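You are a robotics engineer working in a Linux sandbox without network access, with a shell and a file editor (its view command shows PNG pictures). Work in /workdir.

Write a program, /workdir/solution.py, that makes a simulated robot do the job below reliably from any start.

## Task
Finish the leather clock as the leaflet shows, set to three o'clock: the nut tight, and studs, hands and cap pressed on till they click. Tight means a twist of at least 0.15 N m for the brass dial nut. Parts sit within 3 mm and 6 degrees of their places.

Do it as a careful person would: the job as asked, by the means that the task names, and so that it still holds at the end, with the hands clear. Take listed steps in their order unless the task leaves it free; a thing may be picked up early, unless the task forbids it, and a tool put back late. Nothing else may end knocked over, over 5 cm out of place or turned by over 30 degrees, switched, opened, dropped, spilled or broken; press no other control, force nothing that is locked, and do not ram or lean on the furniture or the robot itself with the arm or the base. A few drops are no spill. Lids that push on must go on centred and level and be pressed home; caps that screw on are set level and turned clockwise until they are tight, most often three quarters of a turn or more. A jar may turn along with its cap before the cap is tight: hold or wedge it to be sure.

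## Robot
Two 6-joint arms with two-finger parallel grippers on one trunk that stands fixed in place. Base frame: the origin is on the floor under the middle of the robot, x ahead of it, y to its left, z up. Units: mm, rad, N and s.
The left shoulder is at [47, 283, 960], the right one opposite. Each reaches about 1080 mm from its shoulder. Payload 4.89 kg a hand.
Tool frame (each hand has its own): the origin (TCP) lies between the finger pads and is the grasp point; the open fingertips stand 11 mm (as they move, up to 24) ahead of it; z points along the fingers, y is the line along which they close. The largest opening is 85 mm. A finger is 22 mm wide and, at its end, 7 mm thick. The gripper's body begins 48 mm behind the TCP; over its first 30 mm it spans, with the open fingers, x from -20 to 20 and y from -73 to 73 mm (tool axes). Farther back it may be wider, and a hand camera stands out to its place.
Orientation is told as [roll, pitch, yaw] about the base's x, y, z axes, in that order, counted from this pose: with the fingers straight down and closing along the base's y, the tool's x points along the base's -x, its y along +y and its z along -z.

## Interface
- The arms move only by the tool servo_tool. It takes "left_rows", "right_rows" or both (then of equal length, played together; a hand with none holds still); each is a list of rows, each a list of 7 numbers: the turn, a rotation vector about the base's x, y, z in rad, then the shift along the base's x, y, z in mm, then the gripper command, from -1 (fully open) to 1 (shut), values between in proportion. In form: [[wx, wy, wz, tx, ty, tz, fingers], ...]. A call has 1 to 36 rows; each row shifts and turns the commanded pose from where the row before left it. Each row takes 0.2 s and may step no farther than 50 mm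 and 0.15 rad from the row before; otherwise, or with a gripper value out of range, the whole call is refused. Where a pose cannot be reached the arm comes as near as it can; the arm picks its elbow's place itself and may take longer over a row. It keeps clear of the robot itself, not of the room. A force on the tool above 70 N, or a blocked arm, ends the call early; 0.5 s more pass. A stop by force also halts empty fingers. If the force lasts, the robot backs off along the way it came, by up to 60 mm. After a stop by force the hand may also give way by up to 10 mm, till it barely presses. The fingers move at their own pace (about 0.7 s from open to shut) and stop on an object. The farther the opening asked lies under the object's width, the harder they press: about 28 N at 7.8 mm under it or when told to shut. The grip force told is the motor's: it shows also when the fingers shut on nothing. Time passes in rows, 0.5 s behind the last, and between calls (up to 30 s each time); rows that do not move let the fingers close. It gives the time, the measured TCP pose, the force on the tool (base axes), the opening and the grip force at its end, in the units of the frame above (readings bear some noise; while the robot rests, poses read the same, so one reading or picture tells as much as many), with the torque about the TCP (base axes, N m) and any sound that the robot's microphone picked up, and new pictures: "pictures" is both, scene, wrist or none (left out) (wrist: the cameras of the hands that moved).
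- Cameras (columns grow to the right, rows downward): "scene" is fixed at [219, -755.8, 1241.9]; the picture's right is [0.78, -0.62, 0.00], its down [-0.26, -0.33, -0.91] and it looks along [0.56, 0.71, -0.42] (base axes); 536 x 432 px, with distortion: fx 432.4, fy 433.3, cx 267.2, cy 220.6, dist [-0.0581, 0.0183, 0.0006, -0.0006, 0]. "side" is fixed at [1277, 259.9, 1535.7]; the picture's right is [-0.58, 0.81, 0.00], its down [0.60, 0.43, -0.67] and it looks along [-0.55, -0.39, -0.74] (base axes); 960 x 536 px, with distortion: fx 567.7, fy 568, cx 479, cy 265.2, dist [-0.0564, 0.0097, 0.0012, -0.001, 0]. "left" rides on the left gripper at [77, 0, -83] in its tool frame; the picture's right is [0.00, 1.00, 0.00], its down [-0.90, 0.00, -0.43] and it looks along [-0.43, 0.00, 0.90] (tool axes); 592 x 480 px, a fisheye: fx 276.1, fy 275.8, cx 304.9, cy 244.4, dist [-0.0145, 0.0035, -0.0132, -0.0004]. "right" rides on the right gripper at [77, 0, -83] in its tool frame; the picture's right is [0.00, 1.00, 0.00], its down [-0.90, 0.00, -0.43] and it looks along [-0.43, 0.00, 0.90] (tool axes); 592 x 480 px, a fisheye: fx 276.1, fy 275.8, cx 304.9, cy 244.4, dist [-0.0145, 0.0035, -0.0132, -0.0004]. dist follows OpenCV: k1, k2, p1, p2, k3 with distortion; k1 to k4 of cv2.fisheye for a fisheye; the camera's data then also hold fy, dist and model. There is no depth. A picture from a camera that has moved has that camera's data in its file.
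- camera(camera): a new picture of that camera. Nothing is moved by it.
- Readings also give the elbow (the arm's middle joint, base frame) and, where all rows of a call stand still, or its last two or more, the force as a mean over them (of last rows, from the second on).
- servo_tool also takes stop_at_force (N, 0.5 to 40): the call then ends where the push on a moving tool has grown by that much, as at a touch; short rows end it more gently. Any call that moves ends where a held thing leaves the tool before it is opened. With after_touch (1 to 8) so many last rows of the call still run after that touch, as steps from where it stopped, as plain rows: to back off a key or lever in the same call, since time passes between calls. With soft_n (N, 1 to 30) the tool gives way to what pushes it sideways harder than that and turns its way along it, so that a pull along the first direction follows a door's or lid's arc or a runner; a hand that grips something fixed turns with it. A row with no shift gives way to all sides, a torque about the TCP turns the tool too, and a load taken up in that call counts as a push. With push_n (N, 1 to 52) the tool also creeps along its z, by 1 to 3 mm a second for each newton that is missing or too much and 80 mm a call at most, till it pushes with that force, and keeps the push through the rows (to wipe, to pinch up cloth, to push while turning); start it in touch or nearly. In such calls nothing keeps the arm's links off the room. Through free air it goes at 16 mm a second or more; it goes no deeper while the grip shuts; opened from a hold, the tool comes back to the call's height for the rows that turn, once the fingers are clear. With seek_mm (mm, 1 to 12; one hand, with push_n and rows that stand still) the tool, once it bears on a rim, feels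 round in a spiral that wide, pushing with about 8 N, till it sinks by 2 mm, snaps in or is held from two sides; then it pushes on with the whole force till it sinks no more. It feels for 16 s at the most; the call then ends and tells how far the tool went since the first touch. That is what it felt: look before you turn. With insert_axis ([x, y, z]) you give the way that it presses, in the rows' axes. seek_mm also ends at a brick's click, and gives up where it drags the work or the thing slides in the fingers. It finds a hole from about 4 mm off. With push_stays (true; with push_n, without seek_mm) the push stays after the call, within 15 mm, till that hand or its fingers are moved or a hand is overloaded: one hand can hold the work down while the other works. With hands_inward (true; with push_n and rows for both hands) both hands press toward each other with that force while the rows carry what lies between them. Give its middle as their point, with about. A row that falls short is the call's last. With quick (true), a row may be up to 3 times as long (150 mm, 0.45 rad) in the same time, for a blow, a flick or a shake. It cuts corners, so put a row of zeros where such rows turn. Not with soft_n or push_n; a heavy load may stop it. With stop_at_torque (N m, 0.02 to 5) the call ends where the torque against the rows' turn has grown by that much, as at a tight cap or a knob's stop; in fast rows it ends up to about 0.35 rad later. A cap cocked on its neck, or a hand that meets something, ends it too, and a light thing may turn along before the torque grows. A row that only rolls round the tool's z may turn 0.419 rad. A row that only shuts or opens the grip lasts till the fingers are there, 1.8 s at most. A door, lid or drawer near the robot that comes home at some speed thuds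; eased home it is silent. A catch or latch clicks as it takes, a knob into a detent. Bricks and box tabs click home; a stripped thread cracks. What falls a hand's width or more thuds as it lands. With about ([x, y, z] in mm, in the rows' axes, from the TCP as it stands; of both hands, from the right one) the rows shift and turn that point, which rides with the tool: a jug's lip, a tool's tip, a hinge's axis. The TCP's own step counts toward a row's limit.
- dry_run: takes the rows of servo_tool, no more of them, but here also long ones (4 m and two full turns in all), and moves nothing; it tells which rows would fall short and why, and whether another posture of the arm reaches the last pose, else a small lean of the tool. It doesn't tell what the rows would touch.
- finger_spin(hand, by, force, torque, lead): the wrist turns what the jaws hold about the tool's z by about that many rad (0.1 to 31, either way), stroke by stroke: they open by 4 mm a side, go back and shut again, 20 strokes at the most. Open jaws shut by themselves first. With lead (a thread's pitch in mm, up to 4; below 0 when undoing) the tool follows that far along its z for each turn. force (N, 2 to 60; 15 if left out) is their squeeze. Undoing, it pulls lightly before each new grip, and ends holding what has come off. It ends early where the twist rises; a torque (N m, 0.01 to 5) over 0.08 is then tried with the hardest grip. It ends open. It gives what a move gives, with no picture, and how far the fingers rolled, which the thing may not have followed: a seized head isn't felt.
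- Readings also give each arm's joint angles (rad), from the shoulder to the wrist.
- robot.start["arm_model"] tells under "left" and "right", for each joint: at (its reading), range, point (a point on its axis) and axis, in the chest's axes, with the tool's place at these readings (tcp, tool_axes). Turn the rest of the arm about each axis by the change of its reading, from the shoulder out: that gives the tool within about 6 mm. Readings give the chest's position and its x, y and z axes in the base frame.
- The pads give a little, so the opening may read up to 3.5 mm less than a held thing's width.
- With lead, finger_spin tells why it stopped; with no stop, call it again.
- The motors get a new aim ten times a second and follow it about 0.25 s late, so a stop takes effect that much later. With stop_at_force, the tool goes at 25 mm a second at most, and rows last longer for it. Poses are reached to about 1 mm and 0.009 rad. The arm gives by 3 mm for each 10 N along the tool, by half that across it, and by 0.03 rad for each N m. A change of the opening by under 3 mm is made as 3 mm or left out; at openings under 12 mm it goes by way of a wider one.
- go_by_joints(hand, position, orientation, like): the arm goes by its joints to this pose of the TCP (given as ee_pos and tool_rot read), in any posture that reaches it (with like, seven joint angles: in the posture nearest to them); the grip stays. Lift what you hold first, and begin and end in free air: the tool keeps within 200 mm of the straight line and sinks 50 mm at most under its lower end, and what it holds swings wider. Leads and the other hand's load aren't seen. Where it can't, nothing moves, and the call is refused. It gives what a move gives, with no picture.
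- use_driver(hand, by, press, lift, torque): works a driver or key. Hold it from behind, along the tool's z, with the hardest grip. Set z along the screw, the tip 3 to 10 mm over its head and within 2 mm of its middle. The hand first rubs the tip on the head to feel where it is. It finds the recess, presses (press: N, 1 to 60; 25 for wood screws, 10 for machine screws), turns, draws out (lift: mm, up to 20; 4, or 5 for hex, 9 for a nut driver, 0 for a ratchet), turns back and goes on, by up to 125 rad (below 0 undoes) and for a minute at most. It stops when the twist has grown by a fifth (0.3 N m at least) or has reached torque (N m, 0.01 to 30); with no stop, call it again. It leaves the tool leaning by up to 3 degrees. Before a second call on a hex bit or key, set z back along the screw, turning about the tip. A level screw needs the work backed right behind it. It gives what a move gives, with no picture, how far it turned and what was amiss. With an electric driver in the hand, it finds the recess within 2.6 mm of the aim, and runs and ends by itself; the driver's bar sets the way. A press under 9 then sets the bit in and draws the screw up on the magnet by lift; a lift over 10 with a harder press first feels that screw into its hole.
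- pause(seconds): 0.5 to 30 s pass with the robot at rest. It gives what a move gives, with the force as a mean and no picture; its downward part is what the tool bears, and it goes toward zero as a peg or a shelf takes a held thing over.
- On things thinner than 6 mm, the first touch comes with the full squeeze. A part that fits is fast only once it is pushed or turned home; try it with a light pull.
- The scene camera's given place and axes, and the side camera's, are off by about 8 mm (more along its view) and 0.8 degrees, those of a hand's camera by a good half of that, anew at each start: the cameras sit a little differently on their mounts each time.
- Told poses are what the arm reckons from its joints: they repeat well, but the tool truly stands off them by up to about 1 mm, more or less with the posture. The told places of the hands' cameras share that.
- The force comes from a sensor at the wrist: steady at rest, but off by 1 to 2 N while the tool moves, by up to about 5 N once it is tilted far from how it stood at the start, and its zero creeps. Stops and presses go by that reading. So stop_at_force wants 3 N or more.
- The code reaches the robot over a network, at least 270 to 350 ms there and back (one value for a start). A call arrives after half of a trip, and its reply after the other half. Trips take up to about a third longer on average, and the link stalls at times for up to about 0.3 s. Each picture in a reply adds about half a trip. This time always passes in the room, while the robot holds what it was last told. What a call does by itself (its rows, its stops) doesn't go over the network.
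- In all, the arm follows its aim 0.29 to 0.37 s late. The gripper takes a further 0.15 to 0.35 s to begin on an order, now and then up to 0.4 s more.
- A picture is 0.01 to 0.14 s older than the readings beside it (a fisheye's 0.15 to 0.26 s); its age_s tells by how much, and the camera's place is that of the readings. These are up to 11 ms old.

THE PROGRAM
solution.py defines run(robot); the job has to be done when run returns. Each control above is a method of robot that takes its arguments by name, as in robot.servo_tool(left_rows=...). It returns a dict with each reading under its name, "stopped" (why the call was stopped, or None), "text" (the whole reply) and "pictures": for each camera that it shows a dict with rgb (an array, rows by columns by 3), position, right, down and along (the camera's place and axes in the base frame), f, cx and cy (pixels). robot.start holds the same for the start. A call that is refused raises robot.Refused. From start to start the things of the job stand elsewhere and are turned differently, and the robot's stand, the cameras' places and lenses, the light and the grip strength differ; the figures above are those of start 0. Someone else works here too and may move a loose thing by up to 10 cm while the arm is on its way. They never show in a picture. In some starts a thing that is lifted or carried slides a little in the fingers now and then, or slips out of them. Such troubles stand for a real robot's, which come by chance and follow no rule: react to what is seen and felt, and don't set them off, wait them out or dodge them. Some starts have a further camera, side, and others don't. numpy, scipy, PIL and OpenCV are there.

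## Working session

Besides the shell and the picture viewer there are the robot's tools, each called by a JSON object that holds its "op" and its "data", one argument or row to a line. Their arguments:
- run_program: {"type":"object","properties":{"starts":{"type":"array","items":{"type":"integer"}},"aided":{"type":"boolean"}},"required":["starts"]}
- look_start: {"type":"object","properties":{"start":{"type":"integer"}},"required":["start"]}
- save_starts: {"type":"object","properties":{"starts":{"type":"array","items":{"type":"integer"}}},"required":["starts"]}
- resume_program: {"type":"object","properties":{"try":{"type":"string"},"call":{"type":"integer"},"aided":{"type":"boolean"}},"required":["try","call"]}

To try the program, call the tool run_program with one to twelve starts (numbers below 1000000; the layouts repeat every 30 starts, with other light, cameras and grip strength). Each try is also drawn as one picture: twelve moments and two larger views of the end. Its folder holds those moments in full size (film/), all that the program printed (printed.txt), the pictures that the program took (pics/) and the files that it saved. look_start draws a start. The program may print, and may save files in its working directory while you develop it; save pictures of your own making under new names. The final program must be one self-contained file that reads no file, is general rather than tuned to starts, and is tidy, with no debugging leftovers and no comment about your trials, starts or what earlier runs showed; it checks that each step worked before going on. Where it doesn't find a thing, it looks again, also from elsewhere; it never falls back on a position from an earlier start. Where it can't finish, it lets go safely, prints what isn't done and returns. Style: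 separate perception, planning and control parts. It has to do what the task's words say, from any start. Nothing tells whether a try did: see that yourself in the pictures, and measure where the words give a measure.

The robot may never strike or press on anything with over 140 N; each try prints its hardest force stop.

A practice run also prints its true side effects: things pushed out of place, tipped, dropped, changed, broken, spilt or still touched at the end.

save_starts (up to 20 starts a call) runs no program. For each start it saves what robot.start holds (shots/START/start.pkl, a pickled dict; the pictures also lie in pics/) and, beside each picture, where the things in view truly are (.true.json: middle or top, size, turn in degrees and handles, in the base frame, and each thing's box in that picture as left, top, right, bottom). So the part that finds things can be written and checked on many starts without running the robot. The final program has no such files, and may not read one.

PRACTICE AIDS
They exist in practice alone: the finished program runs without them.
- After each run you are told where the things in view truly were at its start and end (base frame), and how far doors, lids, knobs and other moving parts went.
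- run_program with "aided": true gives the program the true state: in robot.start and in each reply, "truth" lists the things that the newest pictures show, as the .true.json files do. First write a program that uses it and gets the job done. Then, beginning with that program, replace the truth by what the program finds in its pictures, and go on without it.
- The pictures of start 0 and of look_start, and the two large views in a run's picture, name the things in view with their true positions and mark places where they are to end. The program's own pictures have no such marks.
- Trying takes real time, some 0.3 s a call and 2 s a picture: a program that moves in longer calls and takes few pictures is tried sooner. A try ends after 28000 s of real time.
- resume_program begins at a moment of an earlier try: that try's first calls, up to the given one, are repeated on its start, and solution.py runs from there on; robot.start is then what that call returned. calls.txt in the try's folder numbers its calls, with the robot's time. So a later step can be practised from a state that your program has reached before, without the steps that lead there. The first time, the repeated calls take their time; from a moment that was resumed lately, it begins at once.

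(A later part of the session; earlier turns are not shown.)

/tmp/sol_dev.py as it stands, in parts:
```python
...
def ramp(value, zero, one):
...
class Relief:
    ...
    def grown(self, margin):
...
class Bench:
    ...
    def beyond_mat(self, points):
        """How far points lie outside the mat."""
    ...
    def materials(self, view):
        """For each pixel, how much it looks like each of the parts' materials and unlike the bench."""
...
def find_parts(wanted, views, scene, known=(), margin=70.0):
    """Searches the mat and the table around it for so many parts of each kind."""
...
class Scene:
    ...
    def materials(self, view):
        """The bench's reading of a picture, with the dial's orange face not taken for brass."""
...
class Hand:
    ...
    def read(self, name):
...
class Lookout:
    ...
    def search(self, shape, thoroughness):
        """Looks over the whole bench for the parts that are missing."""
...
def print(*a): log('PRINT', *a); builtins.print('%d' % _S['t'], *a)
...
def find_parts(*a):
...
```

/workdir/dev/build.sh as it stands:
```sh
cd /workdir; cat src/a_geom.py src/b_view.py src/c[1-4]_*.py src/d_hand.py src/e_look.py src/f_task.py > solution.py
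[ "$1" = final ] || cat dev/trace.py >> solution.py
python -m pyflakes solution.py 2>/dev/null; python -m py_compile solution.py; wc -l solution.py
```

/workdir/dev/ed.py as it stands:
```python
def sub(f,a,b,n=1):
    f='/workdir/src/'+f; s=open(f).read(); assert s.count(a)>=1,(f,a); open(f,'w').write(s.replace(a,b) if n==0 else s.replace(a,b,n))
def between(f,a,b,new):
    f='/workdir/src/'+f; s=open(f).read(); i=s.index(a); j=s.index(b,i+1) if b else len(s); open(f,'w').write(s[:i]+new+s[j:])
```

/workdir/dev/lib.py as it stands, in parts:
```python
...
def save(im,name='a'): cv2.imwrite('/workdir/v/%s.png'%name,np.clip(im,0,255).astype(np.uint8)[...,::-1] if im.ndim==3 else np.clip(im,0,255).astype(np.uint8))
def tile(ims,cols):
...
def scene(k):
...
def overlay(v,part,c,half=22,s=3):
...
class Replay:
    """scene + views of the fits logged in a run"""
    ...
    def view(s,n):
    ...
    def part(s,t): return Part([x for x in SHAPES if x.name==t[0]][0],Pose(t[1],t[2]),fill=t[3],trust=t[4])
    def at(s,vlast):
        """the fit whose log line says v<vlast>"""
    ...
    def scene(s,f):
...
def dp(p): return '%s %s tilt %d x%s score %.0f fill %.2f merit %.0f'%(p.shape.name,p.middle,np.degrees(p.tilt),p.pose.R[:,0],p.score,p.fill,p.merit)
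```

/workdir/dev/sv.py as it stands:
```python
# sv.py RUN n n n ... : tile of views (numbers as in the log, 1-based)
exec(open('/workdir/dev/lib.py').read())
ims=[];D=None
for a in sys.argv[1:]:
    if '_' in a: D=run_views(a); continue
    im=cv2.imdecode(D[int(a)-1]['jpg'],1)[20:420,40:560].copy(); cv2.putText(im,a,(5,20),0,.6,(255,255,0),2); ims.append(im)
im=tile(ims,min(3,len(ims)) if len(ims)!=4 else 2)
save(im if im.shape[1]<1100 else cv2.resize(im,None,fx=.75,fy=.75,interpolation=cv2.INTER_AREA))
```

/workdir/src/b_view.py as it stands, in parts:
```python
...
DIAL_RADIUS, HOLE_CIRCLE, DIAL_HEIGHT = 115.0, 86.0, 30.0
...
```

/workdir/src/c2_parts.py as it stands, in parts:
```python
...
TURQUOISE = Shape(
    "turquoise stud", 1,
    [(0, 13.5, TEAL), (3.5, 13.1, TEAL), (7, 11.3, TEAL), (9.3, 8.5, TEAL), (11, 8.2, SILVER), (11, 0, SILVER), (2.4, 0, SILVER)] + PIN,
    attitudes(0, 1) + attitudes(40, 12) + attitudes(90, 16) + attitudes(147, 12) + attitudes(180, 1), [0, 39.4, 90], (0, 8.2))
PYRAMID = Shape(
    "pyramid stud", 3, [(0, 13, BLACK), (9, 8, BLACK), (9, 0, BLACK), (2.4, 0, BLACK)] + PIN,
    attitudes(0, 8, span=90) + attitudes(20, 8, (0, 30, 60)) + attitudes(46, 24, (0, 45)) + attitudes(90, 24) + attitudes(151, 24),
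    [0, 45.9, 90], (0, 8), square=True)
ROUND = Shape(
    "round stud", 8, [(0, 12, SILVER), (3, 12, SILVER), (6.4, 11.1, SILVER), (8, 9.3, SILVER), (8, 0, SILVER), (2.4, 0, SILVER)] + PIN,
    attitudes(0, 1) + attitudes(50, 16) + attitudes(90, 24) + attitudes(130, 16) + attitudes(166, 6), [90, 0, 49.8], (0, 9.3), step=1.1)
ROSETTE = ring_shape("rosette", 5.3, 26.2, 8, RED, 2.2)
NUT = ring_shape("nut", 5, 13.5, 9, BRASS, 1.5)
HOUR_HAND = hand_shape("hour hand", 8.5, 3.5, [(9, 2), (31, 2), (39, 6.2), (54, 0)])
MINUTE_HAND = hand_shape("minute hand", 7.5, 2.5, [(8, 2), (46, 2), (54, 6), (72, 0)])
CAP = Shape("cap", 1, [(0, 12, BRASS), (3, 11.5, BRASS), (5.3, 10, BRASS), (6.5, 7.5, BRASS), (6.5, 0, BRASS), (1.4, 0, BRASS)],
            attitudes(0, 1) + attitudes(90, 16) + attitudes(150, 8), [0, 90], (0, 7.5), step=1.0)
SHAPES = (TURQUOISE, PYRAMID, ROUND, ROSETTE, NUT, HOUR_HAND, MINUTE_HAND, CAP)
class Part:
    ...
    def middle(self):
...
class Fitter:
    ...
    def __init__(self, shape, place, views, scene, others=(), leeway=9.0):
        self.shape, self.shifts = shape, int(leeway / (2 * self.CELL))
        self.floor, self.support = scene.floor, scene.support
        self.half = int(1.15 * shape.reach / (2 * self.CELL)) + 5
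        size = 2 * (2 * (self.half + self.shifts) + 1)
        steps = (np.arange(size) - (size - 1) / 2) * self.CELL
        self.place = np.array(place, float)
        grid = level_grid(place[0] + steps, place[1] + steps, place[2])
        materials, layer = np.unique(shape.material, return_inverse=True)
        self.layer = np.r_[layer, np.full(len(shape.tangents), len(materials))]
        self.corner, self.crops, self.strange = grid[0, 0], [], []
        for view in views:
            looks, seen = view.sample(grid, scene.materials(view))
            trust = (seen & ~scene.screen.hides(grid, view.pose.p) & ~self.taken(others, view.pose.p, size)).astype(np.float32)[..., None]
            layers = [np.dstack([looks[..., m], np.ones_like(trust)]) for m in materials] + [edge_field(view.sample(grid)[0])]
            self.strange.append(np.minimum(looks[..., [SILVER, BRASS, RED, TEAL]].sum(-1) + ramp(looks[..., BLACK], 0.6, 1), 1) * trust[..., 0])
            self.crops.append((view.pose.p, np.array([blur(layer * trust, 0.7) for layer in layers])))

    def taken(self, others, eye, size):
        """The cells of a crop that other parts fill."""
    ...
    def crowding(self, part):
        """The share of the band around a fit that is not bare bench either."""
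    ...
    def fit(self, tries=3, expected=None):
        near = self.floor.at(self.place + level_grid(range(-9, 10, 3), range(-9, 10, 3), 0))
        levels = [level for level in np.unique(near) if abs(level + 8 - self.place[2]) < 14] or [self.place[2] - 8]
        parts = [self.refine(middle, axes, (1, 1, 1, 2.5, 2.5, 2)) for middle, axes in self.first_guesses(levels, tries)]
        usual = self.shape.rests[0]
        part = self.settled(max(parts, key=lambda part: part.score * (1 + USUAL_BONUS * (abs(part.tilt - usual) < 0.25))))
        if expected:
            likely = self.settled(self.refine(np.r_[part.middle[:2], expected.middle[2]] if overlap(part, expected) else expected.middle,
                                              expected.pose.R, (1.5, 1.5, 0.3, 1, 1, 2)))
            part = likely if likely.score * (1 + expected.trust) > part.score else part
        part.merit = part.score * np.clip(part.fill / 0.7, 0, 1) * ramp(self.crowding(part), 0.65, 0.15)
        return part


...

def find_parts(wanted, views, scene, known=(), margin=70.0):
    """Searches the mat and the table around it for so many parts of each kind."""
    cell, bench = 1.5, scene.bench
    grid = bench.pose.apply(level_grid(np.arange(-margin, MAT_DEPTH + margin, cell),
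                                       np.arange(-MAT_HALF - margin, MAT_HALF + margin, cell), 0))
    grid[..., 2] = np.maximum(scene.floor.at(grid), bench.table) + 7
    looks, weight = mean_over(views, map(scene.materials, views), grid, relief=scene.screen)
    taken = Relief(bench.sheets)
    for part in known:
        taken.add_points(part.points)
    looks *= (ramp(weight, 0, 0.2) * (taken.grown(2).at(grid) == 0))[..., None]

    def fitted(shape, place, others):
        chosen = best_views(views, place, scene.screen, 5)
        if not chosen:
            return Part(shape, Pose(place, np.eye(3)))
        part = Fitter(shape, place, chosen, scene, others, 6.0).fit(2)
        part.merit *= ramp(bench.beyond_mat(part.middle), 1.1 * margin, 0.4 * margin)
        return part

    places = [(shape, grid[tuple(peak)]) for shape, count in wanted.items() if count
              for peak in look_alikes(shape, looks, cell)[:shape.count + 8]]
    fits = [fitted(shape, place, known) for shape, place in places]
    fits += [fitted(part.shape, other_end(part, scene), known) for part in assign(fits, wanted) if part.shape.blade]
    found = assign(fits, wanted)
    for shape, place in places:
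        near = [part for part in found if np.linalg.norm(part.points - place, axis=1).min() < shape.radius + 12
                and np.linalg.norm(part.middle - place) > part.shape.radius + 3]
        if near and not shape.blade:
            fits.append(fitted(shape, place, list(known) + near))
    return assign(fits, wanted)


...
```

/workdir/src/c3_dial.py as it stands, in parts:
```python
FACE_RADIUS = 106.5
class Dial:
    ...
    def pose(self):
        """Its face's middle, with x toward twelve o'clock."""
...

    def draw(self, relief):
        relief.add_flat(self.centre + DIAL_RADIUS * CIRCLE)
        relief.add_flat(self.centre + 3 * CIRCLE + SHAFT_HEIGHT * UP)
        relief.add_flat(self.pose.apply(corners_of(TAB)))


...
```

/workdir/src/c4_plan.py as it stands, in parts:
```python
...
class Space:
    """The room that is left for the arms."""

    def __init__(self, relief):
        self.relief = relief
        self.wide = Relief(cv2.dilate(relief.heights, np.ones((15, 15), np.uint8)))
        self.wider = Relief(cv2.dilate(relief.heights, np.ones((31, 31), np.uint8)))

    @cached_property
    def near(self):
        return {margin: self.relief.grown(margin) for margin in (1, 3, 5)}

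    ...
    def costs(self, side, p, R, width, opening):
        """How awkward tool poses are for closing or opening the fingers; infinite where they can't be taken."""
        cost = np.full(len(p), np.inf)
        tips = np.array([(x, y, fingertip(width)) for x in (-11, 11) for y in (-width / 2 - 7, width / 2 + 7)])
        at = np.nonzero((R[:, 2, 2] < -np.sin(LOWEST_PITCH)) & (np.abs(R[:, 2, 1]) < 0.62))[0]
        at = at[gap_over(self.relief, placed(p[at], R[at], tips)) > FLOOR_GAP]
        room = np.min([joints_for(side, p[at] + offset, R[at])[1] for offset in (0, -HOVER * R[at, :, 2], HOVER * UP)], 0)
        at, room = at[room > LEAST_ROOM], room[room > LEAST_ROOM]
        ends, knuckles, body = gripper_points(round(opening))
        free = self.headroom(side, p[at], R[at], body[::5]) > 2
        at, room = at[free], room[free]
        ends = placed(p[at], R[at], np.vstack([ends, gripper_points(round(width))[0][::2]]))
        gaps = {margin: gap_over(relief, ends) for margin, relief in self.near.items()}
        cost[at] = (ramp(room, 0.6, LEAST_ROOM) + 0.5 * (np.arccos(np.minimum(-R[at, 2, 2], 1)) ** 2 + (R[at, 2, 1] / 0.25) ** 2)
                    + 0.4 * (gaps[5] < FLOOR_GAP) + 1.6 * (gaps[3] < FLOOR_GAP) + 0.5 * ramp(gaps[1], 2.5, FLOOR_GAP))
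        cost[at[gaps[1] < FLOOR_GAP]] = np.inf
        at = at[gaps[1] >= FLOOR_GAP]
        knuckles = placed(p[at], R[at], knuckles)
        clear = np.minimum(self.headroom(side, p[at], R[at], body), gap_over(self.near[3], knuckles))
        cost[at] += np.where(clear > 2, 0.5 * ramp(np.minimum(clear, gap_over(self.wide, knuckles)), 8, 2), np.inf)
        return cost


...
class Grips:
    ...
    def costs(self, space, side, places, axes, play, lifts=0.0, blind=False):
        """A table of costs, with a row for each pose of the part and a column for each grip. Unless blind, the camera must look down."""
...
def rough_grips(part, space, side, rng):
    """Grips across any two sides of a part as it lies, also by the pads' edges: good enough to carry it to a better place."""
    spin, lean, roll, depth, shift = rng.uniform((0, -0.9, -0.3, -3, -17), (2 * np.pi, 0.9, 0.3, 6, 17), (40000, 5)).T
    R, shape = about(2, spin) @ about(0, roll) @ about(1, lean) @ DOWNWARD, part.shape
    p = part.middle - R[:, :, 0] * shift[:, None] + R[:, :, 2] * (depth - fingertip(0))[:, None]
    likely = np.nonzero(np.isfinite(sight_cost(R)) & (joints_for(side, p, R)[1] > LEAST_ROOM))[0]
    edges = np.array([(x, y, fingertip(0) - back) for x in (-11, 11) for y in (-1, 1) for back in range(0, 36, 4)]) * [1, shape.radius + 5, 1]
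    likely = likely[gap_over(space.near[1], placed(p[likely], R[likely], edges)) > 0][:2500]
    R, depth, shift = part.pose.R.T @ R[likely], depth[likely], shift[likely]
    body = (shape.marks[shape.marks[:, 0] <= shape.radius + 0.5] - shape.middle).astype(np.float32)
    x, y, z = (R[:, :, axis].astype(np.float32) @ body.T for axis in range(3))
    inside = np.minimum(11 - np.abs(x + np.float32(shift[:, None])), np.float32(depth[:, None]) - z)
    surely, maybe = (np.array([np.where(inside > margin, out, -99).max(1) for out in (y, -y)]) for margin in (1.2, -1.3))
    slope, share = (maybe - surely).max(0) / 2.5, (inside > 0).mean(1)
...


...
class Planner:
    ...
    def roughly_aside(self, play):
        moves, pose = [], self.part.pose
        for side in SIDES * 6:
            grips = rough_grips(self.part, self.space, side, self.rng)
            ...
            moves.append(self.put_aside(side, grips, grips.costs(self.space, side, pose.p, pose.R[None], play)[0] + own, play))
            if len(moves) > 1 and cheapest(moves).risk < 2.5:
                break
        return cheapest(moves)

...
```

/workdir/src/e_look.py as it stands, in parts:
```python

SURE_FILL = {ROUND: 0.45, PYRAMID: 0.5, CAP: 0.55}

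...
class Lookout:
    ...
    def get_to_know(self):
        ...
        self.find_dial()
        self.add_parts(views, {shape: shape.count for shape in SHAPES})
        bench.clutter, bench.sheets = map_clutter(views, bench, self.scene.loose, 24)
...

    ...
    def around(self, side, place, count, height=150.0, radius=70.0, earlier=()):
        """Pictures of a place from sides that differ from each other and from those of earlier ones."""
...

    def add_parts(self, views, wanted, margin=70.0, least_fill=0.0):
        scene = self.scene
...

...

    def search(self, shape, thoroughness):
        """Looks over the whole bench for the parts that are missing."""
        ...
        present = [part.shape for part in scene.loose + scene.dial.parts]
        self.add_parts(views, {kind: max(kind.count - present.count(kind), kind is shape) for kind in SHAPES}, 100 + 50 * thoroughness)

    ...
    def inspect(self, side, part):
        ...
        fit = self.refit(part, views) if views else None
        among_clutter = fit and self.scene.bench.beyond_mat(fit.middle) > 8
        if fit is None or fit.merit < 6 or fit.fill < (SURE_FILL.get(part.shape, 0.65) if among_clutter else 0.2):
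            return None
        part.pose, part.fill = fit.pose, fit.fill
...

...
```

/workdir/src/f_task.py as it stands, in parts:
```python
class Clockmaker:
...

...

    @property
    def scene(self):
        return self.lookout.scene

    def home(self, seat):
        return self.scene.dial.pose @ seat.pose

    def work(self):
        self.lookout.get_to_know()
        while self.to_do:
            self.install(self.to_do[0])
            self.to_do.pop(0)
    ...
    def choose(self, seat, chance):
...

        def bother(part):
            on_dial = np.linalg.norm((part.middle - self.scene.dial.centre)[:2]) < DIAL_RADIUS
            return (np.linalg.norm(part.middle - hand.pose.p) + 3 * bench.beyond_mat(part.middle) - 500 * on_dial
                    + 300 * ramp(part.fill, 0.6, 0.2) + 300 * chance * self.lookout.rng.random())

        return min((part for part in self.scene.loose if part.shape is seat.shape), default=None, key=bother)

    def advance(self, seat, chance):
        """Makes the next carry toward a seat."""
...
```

{"op": "resume_program", "data": {
  "try": "023_start12",
  "call": 840,
  "aided": true
}}

```text
start 12: the program ran to its end; ended at 2131 s after 10 calls; force stops 0; side effects: none; picture: runs/024_start12/film.png
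truly, at the start (base frame, mm): leather clock dial middle [853.0, -123.0, 778.0], turned 89.0 degrees; leather rosette middle [713.0, 219.0, 748.0], turned -20.0 degrees; turquoise stud middle [958.0, 20.0, 755.0], turned -18.0 degrees; round silver stud middle [775.0, 87.0, 752.0], turned 112.0 degrees; round silver stud middle [796.0, -407.0, 752.0], turned -97.0 degrees; black pyramid stud middle [669.0, -290.0, 754.0], turned -161.0 degrees; round silver stud middle [681.0, 164.0, 752.0], turned 83.0 degrees; round silver stud middle [865.0, -452.0, 752.0], turned 59.0 degrees; black pyramid stud middle [828.0, 155.0, 752.0], turned 15.0 degrees; round silver stud middle [671.0, -429.0, 752.0], turned -173.0 degrees; round silver stud middle [813.0, 225.0, 752.0], turned 171.0 degrees; black pyramid stud middle [909.0, -444.0, 754.0], turned -116.0 degrees; round silver stud middle [964.0, 229.0, 752.0], turned 79.0 degrees; round silver stud middle [724.0, -338.0, 752.0], turned 105.0 degrees; brass dial nut middle [786.0, 43.0, 748.0], turned 18.0 degrees; short hour hand middle [643.0, -84.0, 748.0], turned 99.0 degrees
truly, at the end (base frame, mm): leather clock dial middle [851.0, -122.0, 778.0], turned 90.0 degrees; leather rosette middle [862.0, -121.0, 777.0], turned -14.0 degrees; turquoise stud middle [776.0, -122.0, 776.0], turned -46.0 degrees; round silver stud middle [819.0, -47.0, 775.0], turned 159.0 degrees; round silver stud middle [905.0, -196.0, 775.0], turned 108.0 degrees; black pyramid stud middle [948.0, -121.0, 776.0], turned -179.0 degrees; round silver stud middle [905.0, -47.0, 775.0], turned 51.0 degrees; round silver stud middle [819.0, -196.0, 775.0], turned -129.0 degrees; black pyramid stud middle [862.0, -208.0, 776.0], turned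 -90.0 degrees; round silver stud middle [788.0, -165.0, 775.0], turned -111.0 degrees; round silver stud middle [937.0, -164.0, 775.0], turned 33.0 degrees; black pyramid stud middle [862.0, -36.0, 776.0], turned -88.0 degrees; round silver stud middle [936.0, -78.0, 775.0], turned -172.0 degrees; round silver stud middle [787.0, -79.0, 775.0], turned 144.0 degrees; brass dial nut middle [862.0, -122.0, 785.0], turned -21.0 degrees; short hour hand middle [862.0, -99.0, 795.0], turned 90.0 degrees
[862.8, -121.6, 826.9] 14.4 [429.0, 519.3, 1009.4] 25.0 [0.15, 0.07, -0.01]
0 [-0.005, -0.002, 0.047] [0.09, -0.09, 0.15] [-0.8, -0.6, 0.1] None
1 [-0.003, -0.001, -0.009] [0.09, 0.03, 0.2] [0.2, -1.0, 0.6] None
2 [-0.005, -0.002, -0.054] [0.08, 0.04, 0.2] [0.2, -0.7, 0.6] None
3 [-0.006, -0.002, -0.101] [0.1, 0.11, 0.18] [0.8, -1.0, 0.0] None
4 [-0.005, -0.002, -0.155] [0.01, 0.03, 0.15] [0.3, -0.5, -0.1] None
5 [-0.004, -0.002, -0.207] [-0.02, 0.09, 0.12] [0.6, -0.4, 1.3] None
6 [-0.003, -0.002, -0.258] [-0.01, 0.07, 0.11] [0.4, -0.4, 0.3] None
7 [-0.004, -0.002, -0.311] [0.01, 0.05, 0.09] [0.2, -0.4, 0.8] None
```

```bash
cd /workdir; ls runs/024_start12/pics | tail -3; python -c "
import cv2,glob
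f=sorted(glob.glob('runs/024_start12/pics/*right.png'))[-1]
cv2.imwrite('v/a.png',cv2.imread(f)[20:380,130:490])"
```

```text
916_right.json
916_right.png
```

View /workdir/v/a.png

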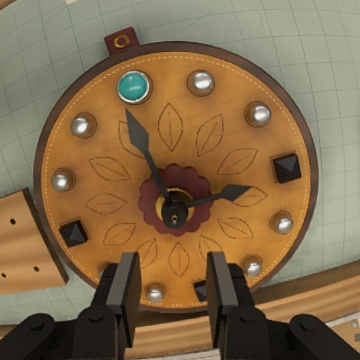

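```bash
cd /workdir; cat runs/02[1-3]_*/log.txt | awk '/ move /{for(i=1;i<=NF;i++) if($i=="w") w=$(i+1); seat=($0~/ seat/)} / held /{if(seat) print w, $NF}' | sort -n | uniq -c | awk '{printf "%s:%s x%s; ",$2,$3,$1}'; echo; grep -h "in at" runs/02[1-3]_*/log.txt | sed 's/\[/ /g; s/\]/ /g' | awk '{printf "%.0f ", $7-$13}' | tr ' ' '\n' | sort -n | uniq -c | tr '\n' ';'; python dev/sv.py 023_start2 97 98 99 100 101 102
```

```text
13.00:12.70 x2; 13.00:12.80 x4; 13.00:12.90 x2; 15.00:14.30 x3; 15.00:14.40 x5; 15.00:14.50 x1; 15.00:14.70 x1; 15.00:14.80 x2; 16:15.60 x22; 16:15.70 x22; 16:15.90 x3; 16:16.00 x65; 16:16.10 x11; 16:16.30 x2; 16:16.40 x1; 16:17.30 x1; 16:17.60 x1; 17.00:17.20 x3; 17.00:17.30 x6; 17.00:17.60 x1; 17.00:17.70 x1; 17.00:17.90 x1; 17.00:18.00 x1; 17.00:one x1; 18:17.90 x25; 18:18.00 x18; 18:18.10 x6; 18:19.60 x1; 22:21.10 x1; 22:21.60 x9; 22:21.70 x1; 22:21.80 x5; 27.00:25.80 x2; 27.00:26.00 x1; 27.00:26.40 x1; 27.00:26.50 x1; 27.00:26.80 x3; 27.00:26.90 x6; 52.40:51.80 x1; 52.40:52.00 x1; 52.40:52.40 x2; 52.40:52.50 x3; 52.40:52.80 x1; 52.40:53.00 x1; 52.40:53.10 x1; 52.40:53.60 x1; 52.40:53.70 x1; 52.40:54.10 x2; 
      1 -2;     15 -1;     82 -0;    103 0;     27 1;     13 2;      9 3;      2 4;
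```

View /workdir/v/a.png

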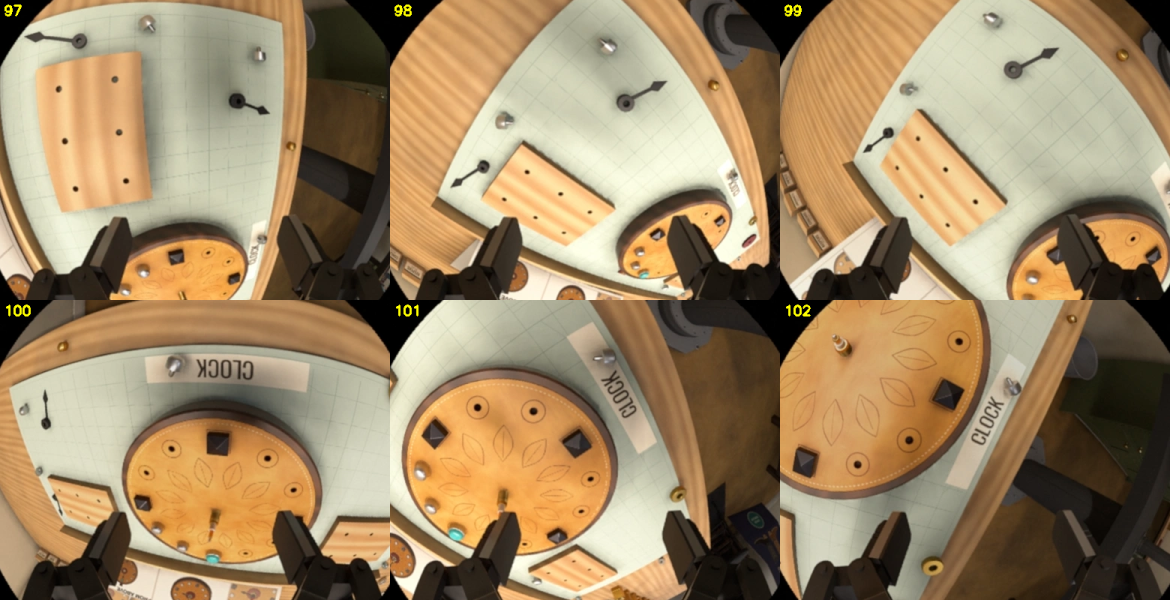

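```bash
cd /workdir; cat > dev/st.py <<'EOF'
import re,glob,sys,numpy as np
rows=[]
for f in sum([glob.glob('/workdir/runs/%s*/log.txt'%p) for p in sys.argv[1:]],[]):
    for l in open(f):
        m=re.search(r'fit (.*?) \[(.*?)\] tilt (\d+) b\S+ fill (\S+) merit (\S+) moved (\S+) (?:truth d\[(.*?)\] tilt (\S+))?',l)
        if m:
            d=np.linalg.norm(np.array(m[7].split(),float)[:2]) if m[7] else -1
            rows.append((m[1],float(m[4]),float(m[5]),d,f.split('/')[3],l.split()[-1],m[3]))
for n in sorted(set(r[0] for r in rows)):
    T=np.array([r[1:3] for r in rows if r[0]==n and r[3]<5]); F=np.array([r[1:3] for r in rows if r[0]==n and r[3]>=5]).reshape(-1,2)
    print(n,len(T),'true low fill',np.sort(T[:,0])[:6],'merit',np.sort(T[:,1])[:6],'med',np.median(T[:,1]),'| false',len(F),np.sort(F[:,0])[::-1][:5],np.sort(F[:,1])[::-1][:6])
for r in rows:
    if r[3]<5 and r[1]<0.5: print(r)
EOF
python dev/st.py 021 022 023; cat > /tmp/t.py <<'EOF'
exec(open('/workdir/dev/lib.py').read())
R=Replay('023_start2'); f=R.at(96); sc,me,_=R.scene(f); sc.loose.remove(me)
V=[R.view(i) for i in (96,97,98)]
sc.bench.materials(V[0])
for p in find_parts({ROUND:3},V,sc,sc.loose+sc.dial.parts+[me],200): print(dp(p))
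print([p.middle for p in sc.loose if p.shape is ROUND])
print([t['centre'] for t in R.D[98]['truth'] if 'round' in t['name']])
EOF
python /tmp/t.py
```

```text
cap 8 true low fill [0.86 0.87 0.9  0.92 0.92 1.  ] merit [165. 165. 169. 175. 176. 189.] med 175.5 | false 0 [] []
hour hand 13 true low fill [0.9  0.94 0.97 0.97 0.98 0.99] merit [458. 502. 519. 522. 534. 536.] med 540.0 | false 0 [] []
minute hand 23 true low fill [-0.83 -0.76  0.09  0.15  0.31  0.32] merit [0. 0. 0. 0. 0. 7.] med 599.0 | false 0 [] []
nut 14 true low fill [0.64 0.87 0.87 0.91 0.96 0.97] merit [390. 574. 579. 603. 630. 641.] med 646.0 | false 20 [0.62 0.58 0.57 0.57 0.56] [197. 194. 190. 181. 174. 171.]
pyramid stud 68 true low fill [0.65 0.7  0.71 0.74 0.74 0.75] merit [218. 247. 261. 279. 289. 291.] med 398.5 | false 2 [-0.8  -0.84] [0. 0.]
rosette 17 true low fill [0.8  0.84 0.85 0.86 0.86 0.87] merit [1868. 1913. 1935. 1981. 2024. 2029.] med 2034.0 | false 0 [] []
round stud 345 true low fill [0.25 0.33 0.57 0.58 0.58 0.6 ] merit [13. 22. 54. 56. 67. 69.] med 113.0 | false 62 [1.02 0.79 0.66 0.63 0.63] [42. 38. 25. 25. 24. 23.]
turquoise stud 38 true low fill [0.59 0.6  0.61 0.62 0.62 0.63] merit [176. 195. 202. 211. 212. 219.] med 280.5 | false 25 [0.51 0.5  0.47 0.37 0.37] [21. 20. 15. 10. 10.  4.]
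('minute hand', 0.09, 7.0, -1, '021_start18', 'v186', '11')
('minute hand', 0.32, 0.0, -1, '021_start18', 'v242', '0')
('minute hand', -0.76, 0.0, -1, '021_start18', 'v248', '74')
('minute hand', 0.31, 0.0, -1, '021_start18', 'v254', '0')
('minute hand', 0.32, 0.0, -1, '021_start18', 'v285', '0')
('minute hand', -0.83, 0.0, -1, '021_start18', 'v316', '57')
('minute hand', 0.15, 18.0, -1, '021_start18', 'v319', '10')
('round stud', 0.25, 13.0, np.float64(1.0770329614269007), '022_start28', 'v76', '90')
('round stud', 0.33, 22.0, np.float64(0.806225774829855), '023_start19', 'v172', '90')
round stud [696.43 -82.75 781.11] tilt 150 x[ 0.32  0.81 -0.49] score 84 fill 1.27 merit 84
round stud [698.91 -94.56 783.02] tilt 100 x[-0.09 -0.2  -0.98] score 69 fill 1.26 merit 69
round stud [ 819.68 -405.4   751.77] tilt 110 x[-0.15  0.32 -0.93] score 63 fill 0.89 merit 63
[array([949.01, 308.36, 751.78]), array([932.76, 139.32, 751.78]), array([ 693.36, -376.61,  751.78]), array([726.54, 329.41, 745.32])]
[[949.0, 304.0, 752.0], [848.0, -138.0, 775.0], [937.0, 137.0, 752.0], [817.0, -403.0, 752.0], [658.0, -110.0, 752.0], [879.0, -106.0, 775.0], [727.0, 328.0, 745.0], [692.0, -381.0, 752.0]]
```

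```bash
cd /workdir; grep -B1 -A7 "v76$" runs/022_start28/log.txt | cut -c1-160 | head -9; grep -B9 -A9 "v172$" runs/023_start19/log.txt | cut -c1-160; cat > /tmp/t.py <<'EOF'
exec(open('/workdir/dev/lib.py').read())
ims=[]
for run,v in (('022_start28',76),('023_start19',172),('023_start2',133),('023_start2',112)):
    R=Replay(run); f=R.at(v); sc,me,V=R.scene(f); fit=R.part(f['fit'])
    ims+=[overlay(w,fit,fit.middle,26,3) for w in V]
save(tile(ims,6))
EOF
python /tmp/t.py
```

```text
  767 c253 SEAT round stud at 1 o'clock real 1438
  784 c259   fit round stud [ 638.6 -124.2  751.3] tilt 90 b-25 fill 0.25 merit 13 moved 1.0 truth d[-1.   0.4  0.7] tilt 90 v76
  784 c259   move right cost 2.47 risk 0.12 el 79 lean 80 w 16 24.00 rest [704.3 114.9 749.9] tilt 49 
  799 c262   last look [ 0.3 -0.2  0. ] offset [ 0.8 -0.8 -0.1] v77
  811 c267   held [ 7.9  0.  21.9] vs plan [ 0.3  0.  -0.2] w 16.10
  823 c270     follow 4 err [-0.2  0.1  0.4] tool [-0.1  0.2 -0.4] dF [ 0.2  0.2 -0.1] STOP
  849 c279   fit round stud [706.9 117.7 753.4] tilt 49 b30 fill 1.02 merit 111 moved 1.5 truth d[ 0.7 -0.1  0.2] tilt 50 v80
  849 c279   move left cost 0.88 risk 0.62 el 45 lean 4 w 16 24.00 seat 
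  859 c282   last look [-0.1 -0.   0. ] offset [ 0.1 -0.1  0.2] v81
 1456 c582   move right cost 1.11 risk 1.11 el 40 lean 0 w 16 24.00 seat 
 1465 c585   last look [-0.4  0.6  0. ] offset [-0.7 -0.5 -0.3] v167
 1476 c590   held [-6.2  0.  26.6] vs plan [-0.2  0.   0.7] w 15.60
 1481 c593   hole [-0.9  0.5  0. ]
 1489 c597   in at [-0.2  0.1  1.6] tool [ 0.1 -0.1  0. ] gap 1.80 pecks 0 w 15.60 v168
 1506 c605    heard snap
 1506 c605     follow 22 err [-0.1  0.1 20. ] tool [  0.1   0.2 -20. ] dF [-1.1 -0.5  3.1] STOP
 1507 c606   pushed 22 height -1.35
 1507 c606 SEAT round stud at 5 o'clock real 1708
 1531 c613   fit round stud [651.4  66.7 751.3] tilt 90 b14 fill 0.33 merit 22 moved 3.9 truth d[ 0.4 -0.7  0.7] tilt 90 v172
 1531 c613   move left cost 2.89 risk 0.60 el 90 lean 90 w 16 24.00 rest [649.  139.7 749.9] tilt 49 
 1544 c616   last look [ 0.2 -0.3  0. ] offset [ 0.5  0.  -0.1] v173
 1553 c620   held [ 7.9  0.  21.8] vs plan [0.3 0.  0.5] w 15.60
 1579 c631   fit round stud [652.6 141.7 753.4] tilt 49 b32 fill 1.02 merit 114 moved 0.5 truth d[-0.   0.9  0.2] tilt 51 v176
 1579 c631   move left cost 0.65 risk 0.65 el 40 lean 0 w 16 24.00 seat 
 1586 c634   last look [-0.8 -0.1  0. ] offset [-0.1 -0.2  0.5] v177
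 1597 c639   held [-5.6  0.  26.4] vs plan [0.4 0.  0.4] w 16.10
 1603 c642   hole [-0.9  0.7  0. ]
 1609 c644   in at [ 0.1 -0.3  1.7] tool [ 0.1 -0.4  0. ] gap 1.80 pecks 0 w 16.10 v178
```

View /workdir/v/a.png

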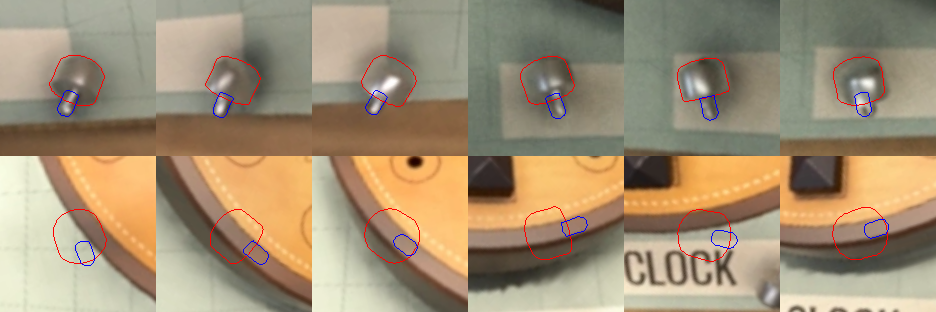

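```bash
cd /workdir; cat > /tmp/e4.py <<'EOF'
exec(open('/workdir/dev/ed.py').read())
P='c2_parts.py'
sub(P,"self.floor, self.support = scene.floor, scene.support","self.floor, self.support, self.dial = scene.floor, scene.support, scene.dial")
sub(P,"ramp(self.crowding(part), 0.65, 0.15)\n","ramp(self.crowding(part), 0.65, 0.15) * (not self.dial.teeters(part))\n")
sub(P,'''def find_parts(wanted, views, scene, known=(), margin=70.0):
    """Searches the mat and the table around it for so many parts of each kind."""''','''def find_parts(wanted, views, scene, known=(), margin=70.0, near=None):
    """Searches the mat and the table around it, or just the neighbourhood of a place, for so many parts of each kind."""''')
sub(P,'''    looks *= (ramp(weight, 0, 0.2) * (taken.grown(2).at(grid) == 0))[..., None]
''','''    looks *= (ramp(weight, 0, 0.2) * (taken.grown(2).at(grid) == 0))[..., None]
    if near is not None:
        looks *= np.linalg.norm((grid - near)[..., :2], axis=-1, keepdims=True) < 160
''')
sub(P,'''        near = [part for part in found if np.linalg.norm(part.points - place, axis=1).min() < shape.radius + 12
                and np.linalg.norm(part.middle - place) > part.shape.radius + 3]
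        if near and not shape.blade:
            fits.append(fitted(shape, place, list(known) + near))''','''        close = [part for part in found if np.linalg.norm(part.points - place, axis=1).min() < shape.radius + 12
                 and np.linalg.norm(part.middle - place) > part.shape.radius + 3]
        if close and not shape.blade:
            fits.append(fitted(shape, place, list(known) + close))''')
sub('c3_dial.py','''    def draw(self, relief):''','''    def carries(self, part):
        return np.linalg.norm((part.middle - self.centre)[:2]) < DIAL_RADIUS + part.shape.radius and part.middle[2] > self.centre[2]

    def teeters(self, part):
        """Whether a part would lie on the dial's very edge, where it could not stay."""
        return self.carries(part) and np.linalg.norm((part.middle - self.centre)[:2]) > FACE_RADIUS - 2

    def draw(self, relief):''')
E='e_look.py'
sub(E,"SURE_FILL = {ROUND: 0.45, PYRAMID: 0.5, CAP: 0.55}","CLEAR_MERIT = {TURQUOISE: 100, PYRAMID: 140, ROUND: 44, ROSETTE: 700, NUT: 250, HOUR_HAND: 180, MINUTE_HAND: 200, CAP: 70}")
sub(E,'''        among_clutter = fit and self.scene.bench.beyond_mat(fit.middle) > 8
        if fit is None or fit.merit < 6 or fit.fill < (SURE_FILL.get(part.shape, 0.65) if among_clutter else 0.2):
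            return None''','''        on_mat = fit and self.scene.bench.beyond_mat(fit.middle) < 8 and not self.scene.dial.carries(fit)
        if fit is None or fit.fill < 0.2 or fit.merit < CLEAR_MERIT[part.shape] * (0.15 if on_mat else 1):
            return None''')
between(E,'    def add_parts(self','    def search(self',
'''    @property
    def known(self):
        return self.scene.loose + self.scene.dial.parts + self.mistakes

    def search_near(self, shape, place):
        views = self.around(self.arms.active, np.r_[place[:2], self.scene.bench.level], 4, 210, 90)
        for part in find_parts({shape: 1}, views, self.scene, self.known, 200, place):
            part.sure = False
            self.scene.loose += [part] * bool(part.merit > CLEAR_MERIT[shape] / 2)

''')
sub(E,"        self.add_parts(views, {shape: shape.count for shape in SHAPES})","        self.scene.loose = find_parts({shape: shape.count for shape in SHAPES}, views, self.scene)")
sub(E,"        self.add_parts(views, {kind: max(kind.count - present.count(kind), kind is shape) for kind in SHAPES}, 100 + 50 * thoroughness)",
"""        wanted = {kind: max(kind.count - present.count(kind), kind is shape) for kind in SHAPES}
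        scene.loose += find_parts(wanted, views, scene, self.known, 100 + 50 * thoroughness)""")
F='f_task.py'
between(F,'''        def bother(part):''','''    def advance(self''','''        def bother(part):
            return (np.linalg.norm(part.middle - hand.pose.p) + 3 * bench.beyond_mat(part.middle) - 500 * self.scene.dial.carries(part)
                    + 300 * ramp(part.fill, 0.6, 0.2) + 300 * chance * self.lookout.rng.random())

        return min((part for part in self.scene.loose if part.shape is seat.shape), default=None, key=bother)

''')
EOF
python /tmp/e4.py; sh dev/build.sh; for h in 4 10; do sed -n "/SEAT round stud at $h /,/SEAT round stud at [51]1* /p" runs/023_start19/log.txt | cut -c1-170 | grep -v find_dial | head -20; done
```

```text
2273 solution.py
  981 c410 SEAT round stud at 4 o'clock real 1309
  994 c416   fit round stud [985.2 -52.8 742.8] tilt 90 b-86 fill 0.97 merit 139 moved 0.4 truth d[1.1 0.8 0.2] tilt 90 v119
  994 c416   move right cost 4.77 risk 0 el 63 lean 91 w 0.00 0.00 pull [15.   3.7  0. ]
 1012 c421     follow 3 err [0.2 0.7 1.8] tool [-1.   0.7 -1.5] dF [-0.1  0.1  1.2] STOP
 1030 c429   fit round stud [984.8 -52.5 742.8] tilt 90 b-89 fill 0.96 merit 140 moved 8.0 truth d[1.2 0.5 0.2] tilt 90 v123
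 1030 c429   move right cost 4.89 risk 0 el 66 lean 85 w 0.00 0.00 pull [13.7 -6.   0. ]
 1044 c434     follow 3 err [0.9 0.3 1.8] tool [ 1.5 -0.5 -1.3] dF [ 0.3 -0.1  1.3] STOP
 1061 c442   fit round stud [985.  -52.6 742.8] tilt 90 b-87 fill 0.95 merit 137 moved 7.2 truth d[1.1 0.6 0.2] tilt 90 v127
 1061 c442   move right cost 4.38 risk 0 el 63 lean 89 w 0.00 0.00 pull [12.8 -6.6  0. ]
 1075 c447     follow 3 err [-0.8  0.4  1.6] tool [ 0.1 -0.4 -1.8] dF [0.8 0.1 1.9] 
 1091 c455   fit round stud [985.8 -52.4 742.8] tilt 90 b-94 fill 0.97 merit 143 moved 6.7 truth d[0.9 0.4 0.2] tilt 90 v131
 1091 c455   move right cost 4.72 risk 0 el 66 lean 85 w 0.00 0.00 pull [9.4 4.3 0. ]
 1106 c460     follow 3 err [-0.1 -0.1  1.7] tool [ 0.6  0.  -1.7] dF [ 0.4 -0.4  1. ] STOP
 1122 c468   fit round stud [990.  -50.1 742.8] tilt 90 b-85 fill 0.97 merit 139 moved 0.5 truth d[0.3 0.1 0.2] tilt 90 v135
 1122 c468   move right cost 6.26 risk 6.23 el 65 lean 92 w 12.00 20.00 rest [ 652.5 -122.   753.1] tilt 90 
 1133 c471   last look [ 0. -0.  0.] offset [-0.4 -0.8 -0.4] v136
 1141 c475    stopped servo_tool stopped in row 1 (right hand): the held thing left the tool; the commanded pose is now the measured one
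 1145 c477 PRINT round stud at 4 o'clock: the fingers did not close on it as they should; trying again
 1161 c485   fit round stud [979.8 -55.  742.6] tilt 131 b-153 fill -0.61 merit 0 moved 11.4 truth d[ 4.6 63.7 -2.3] tilt 90 v140
 1171 c491   found 1 v143
 1873 c751 SEAT round stud at 10 o'clock real 2148
 1885 c757   fit round stud [992.    6.3 745.6] tilt 32 b27 fill 0.97 merit 117 moved 3.2 truth d[ 2.9  1.7 -0.2] tilt 51 v202
 1885 c757   move left cost 4.98 risk 4.89 el 64 lean 52 w 18.00 26.00 rest [ 652.8 -131.3  752.4] tilt 32 
 1893 c760   last look [ 0.3 -0.3  0. ] offset [ 0.4 -0.   0.4] v203
 1906 c766 PRINT round stud at 10 o'clock: the fingers did not close on it as they should; trying again
 1922 c774   fit round stud [995.2  12.9 745.2] tilt 30 b13 fill 0.99 merit 106 moved 7.3 truth d[2.7 0.6 0.2] tilt 50 v207
 1922 c774   move left cost 3.65 risk 3.51 el 63 lean 52 w 16.00 24.00 rest [652.1 139.  752.5] tilt 30 
 1937 c777   last look [0.8 0.2 0. ] offset [ 0.4 -0.4  0.2] v208
 1950 c783 PRINT round stud at 10 o'clock: the fingers did not close on it as they should; trying again
 1969 c787     follow  err [-1.4 -0.1 -1.7] tool [ 1.4 -0.1  1.7] dF [-0.4 -0.4 -0.4] 
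 1980 c793   fit round stud [ 811.5 -348.6  751.3] tilt 90 b-163 fill 0.90 merit 133 moved 2.9 truth d[0.7 0.5 0.7] tilt 90 v212
 1980 c793   move right cost 2.79 risk 0.33 el 90 lean 90 w 16 24.00 rest [649.  219.3 749.9] tilt 49 
 1996 c796   last look [ 0.2 -0.   0. ] offset [-0.2 -0.5 -0.7] v213
 2006 c801   held [-10.5   0.   19.7] vs plan [ 0.1  0.  -0.2] w 15.60
 2041 c813   fit round stud [654.1 217.8 753.4] tilt 49 b-24 fill 1.04 merit 119 moved 1.4 truth d[-0.3 -0.1  0.2] tilt 51 v216
 2041 c813   move left cost 1.17 risk 0.83 el 50 lean 10 w 16 24.00 seat 
 2050 c816   last look [-0.8  0.3  0. ] offset [ 0.3 -0.1  0.4] v217
 2061 c821   held [-2.2  0.  26.4] vs plan [-0.   0.  -0.6] w 16.10
 2067 c824   hole [-0.5  0.6  0. ]
 2076 c828   in at [-0.6 -0.1  2. ] tool [ 0.2 -0.5 -0. ] gap 2.05 pecks 0 w 16.10 v218
```

```bash
cd /workdir; cat > /tmp/e6.py <<'EOF'
exec(open('/workdir/dev/ed.py').read())
P='c4_plan.py'
sub(P,'''        cost = np.full(len(p), np.inf)
        tips =''','''        if len(p) > self.BATCH:
            return np.concatenate([self.costs(side, p[first:first + self.BATCH], R[first:first + self.BATCH], width, opening)
                                   for first in range(0, len(p), self.BATCH)])
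        cost = np.full(len(p), np.inf)
        tips =''')
sub(P,'''    """The room that is left for the arms."""
''','''    """The room that is left for the arms."""
    BATCH = 2000
''')
sub(P,"> 0][:2500]","> 0][:1200]")
sub(P,"(40000, 5)","(30000, 5)")
sub(P,"SIDES * 6","SIDES * 9")
sub(P,"if len(moves) > 1 and cheapest","if len(moves) > 3 and cheapest")
EOF
python /tmp/e6.py; sh dev/build.sh; python /tmp/t.py
```

```text
2277 solution.py
[98, 98]
[175, 175]
onward [35, 47] 0.3s; rough [35, 51] 1.1s; drag [35, 50] 0.3s; view [35, 46] 0.1s; [219, 219]
[274, 274]
onward [34, 74] 1.6s; rough [34, 104] 1.0s; drag [34, 82] 1.7s; view [34, 46] 0.0s; [318, 318]
[320, 320]
onward [73, 131] 0.6s; rough [73, 116] 0.4s; drag [73, 121] 0.9s; view [73, 85] 0.0s; [440, 348]
```

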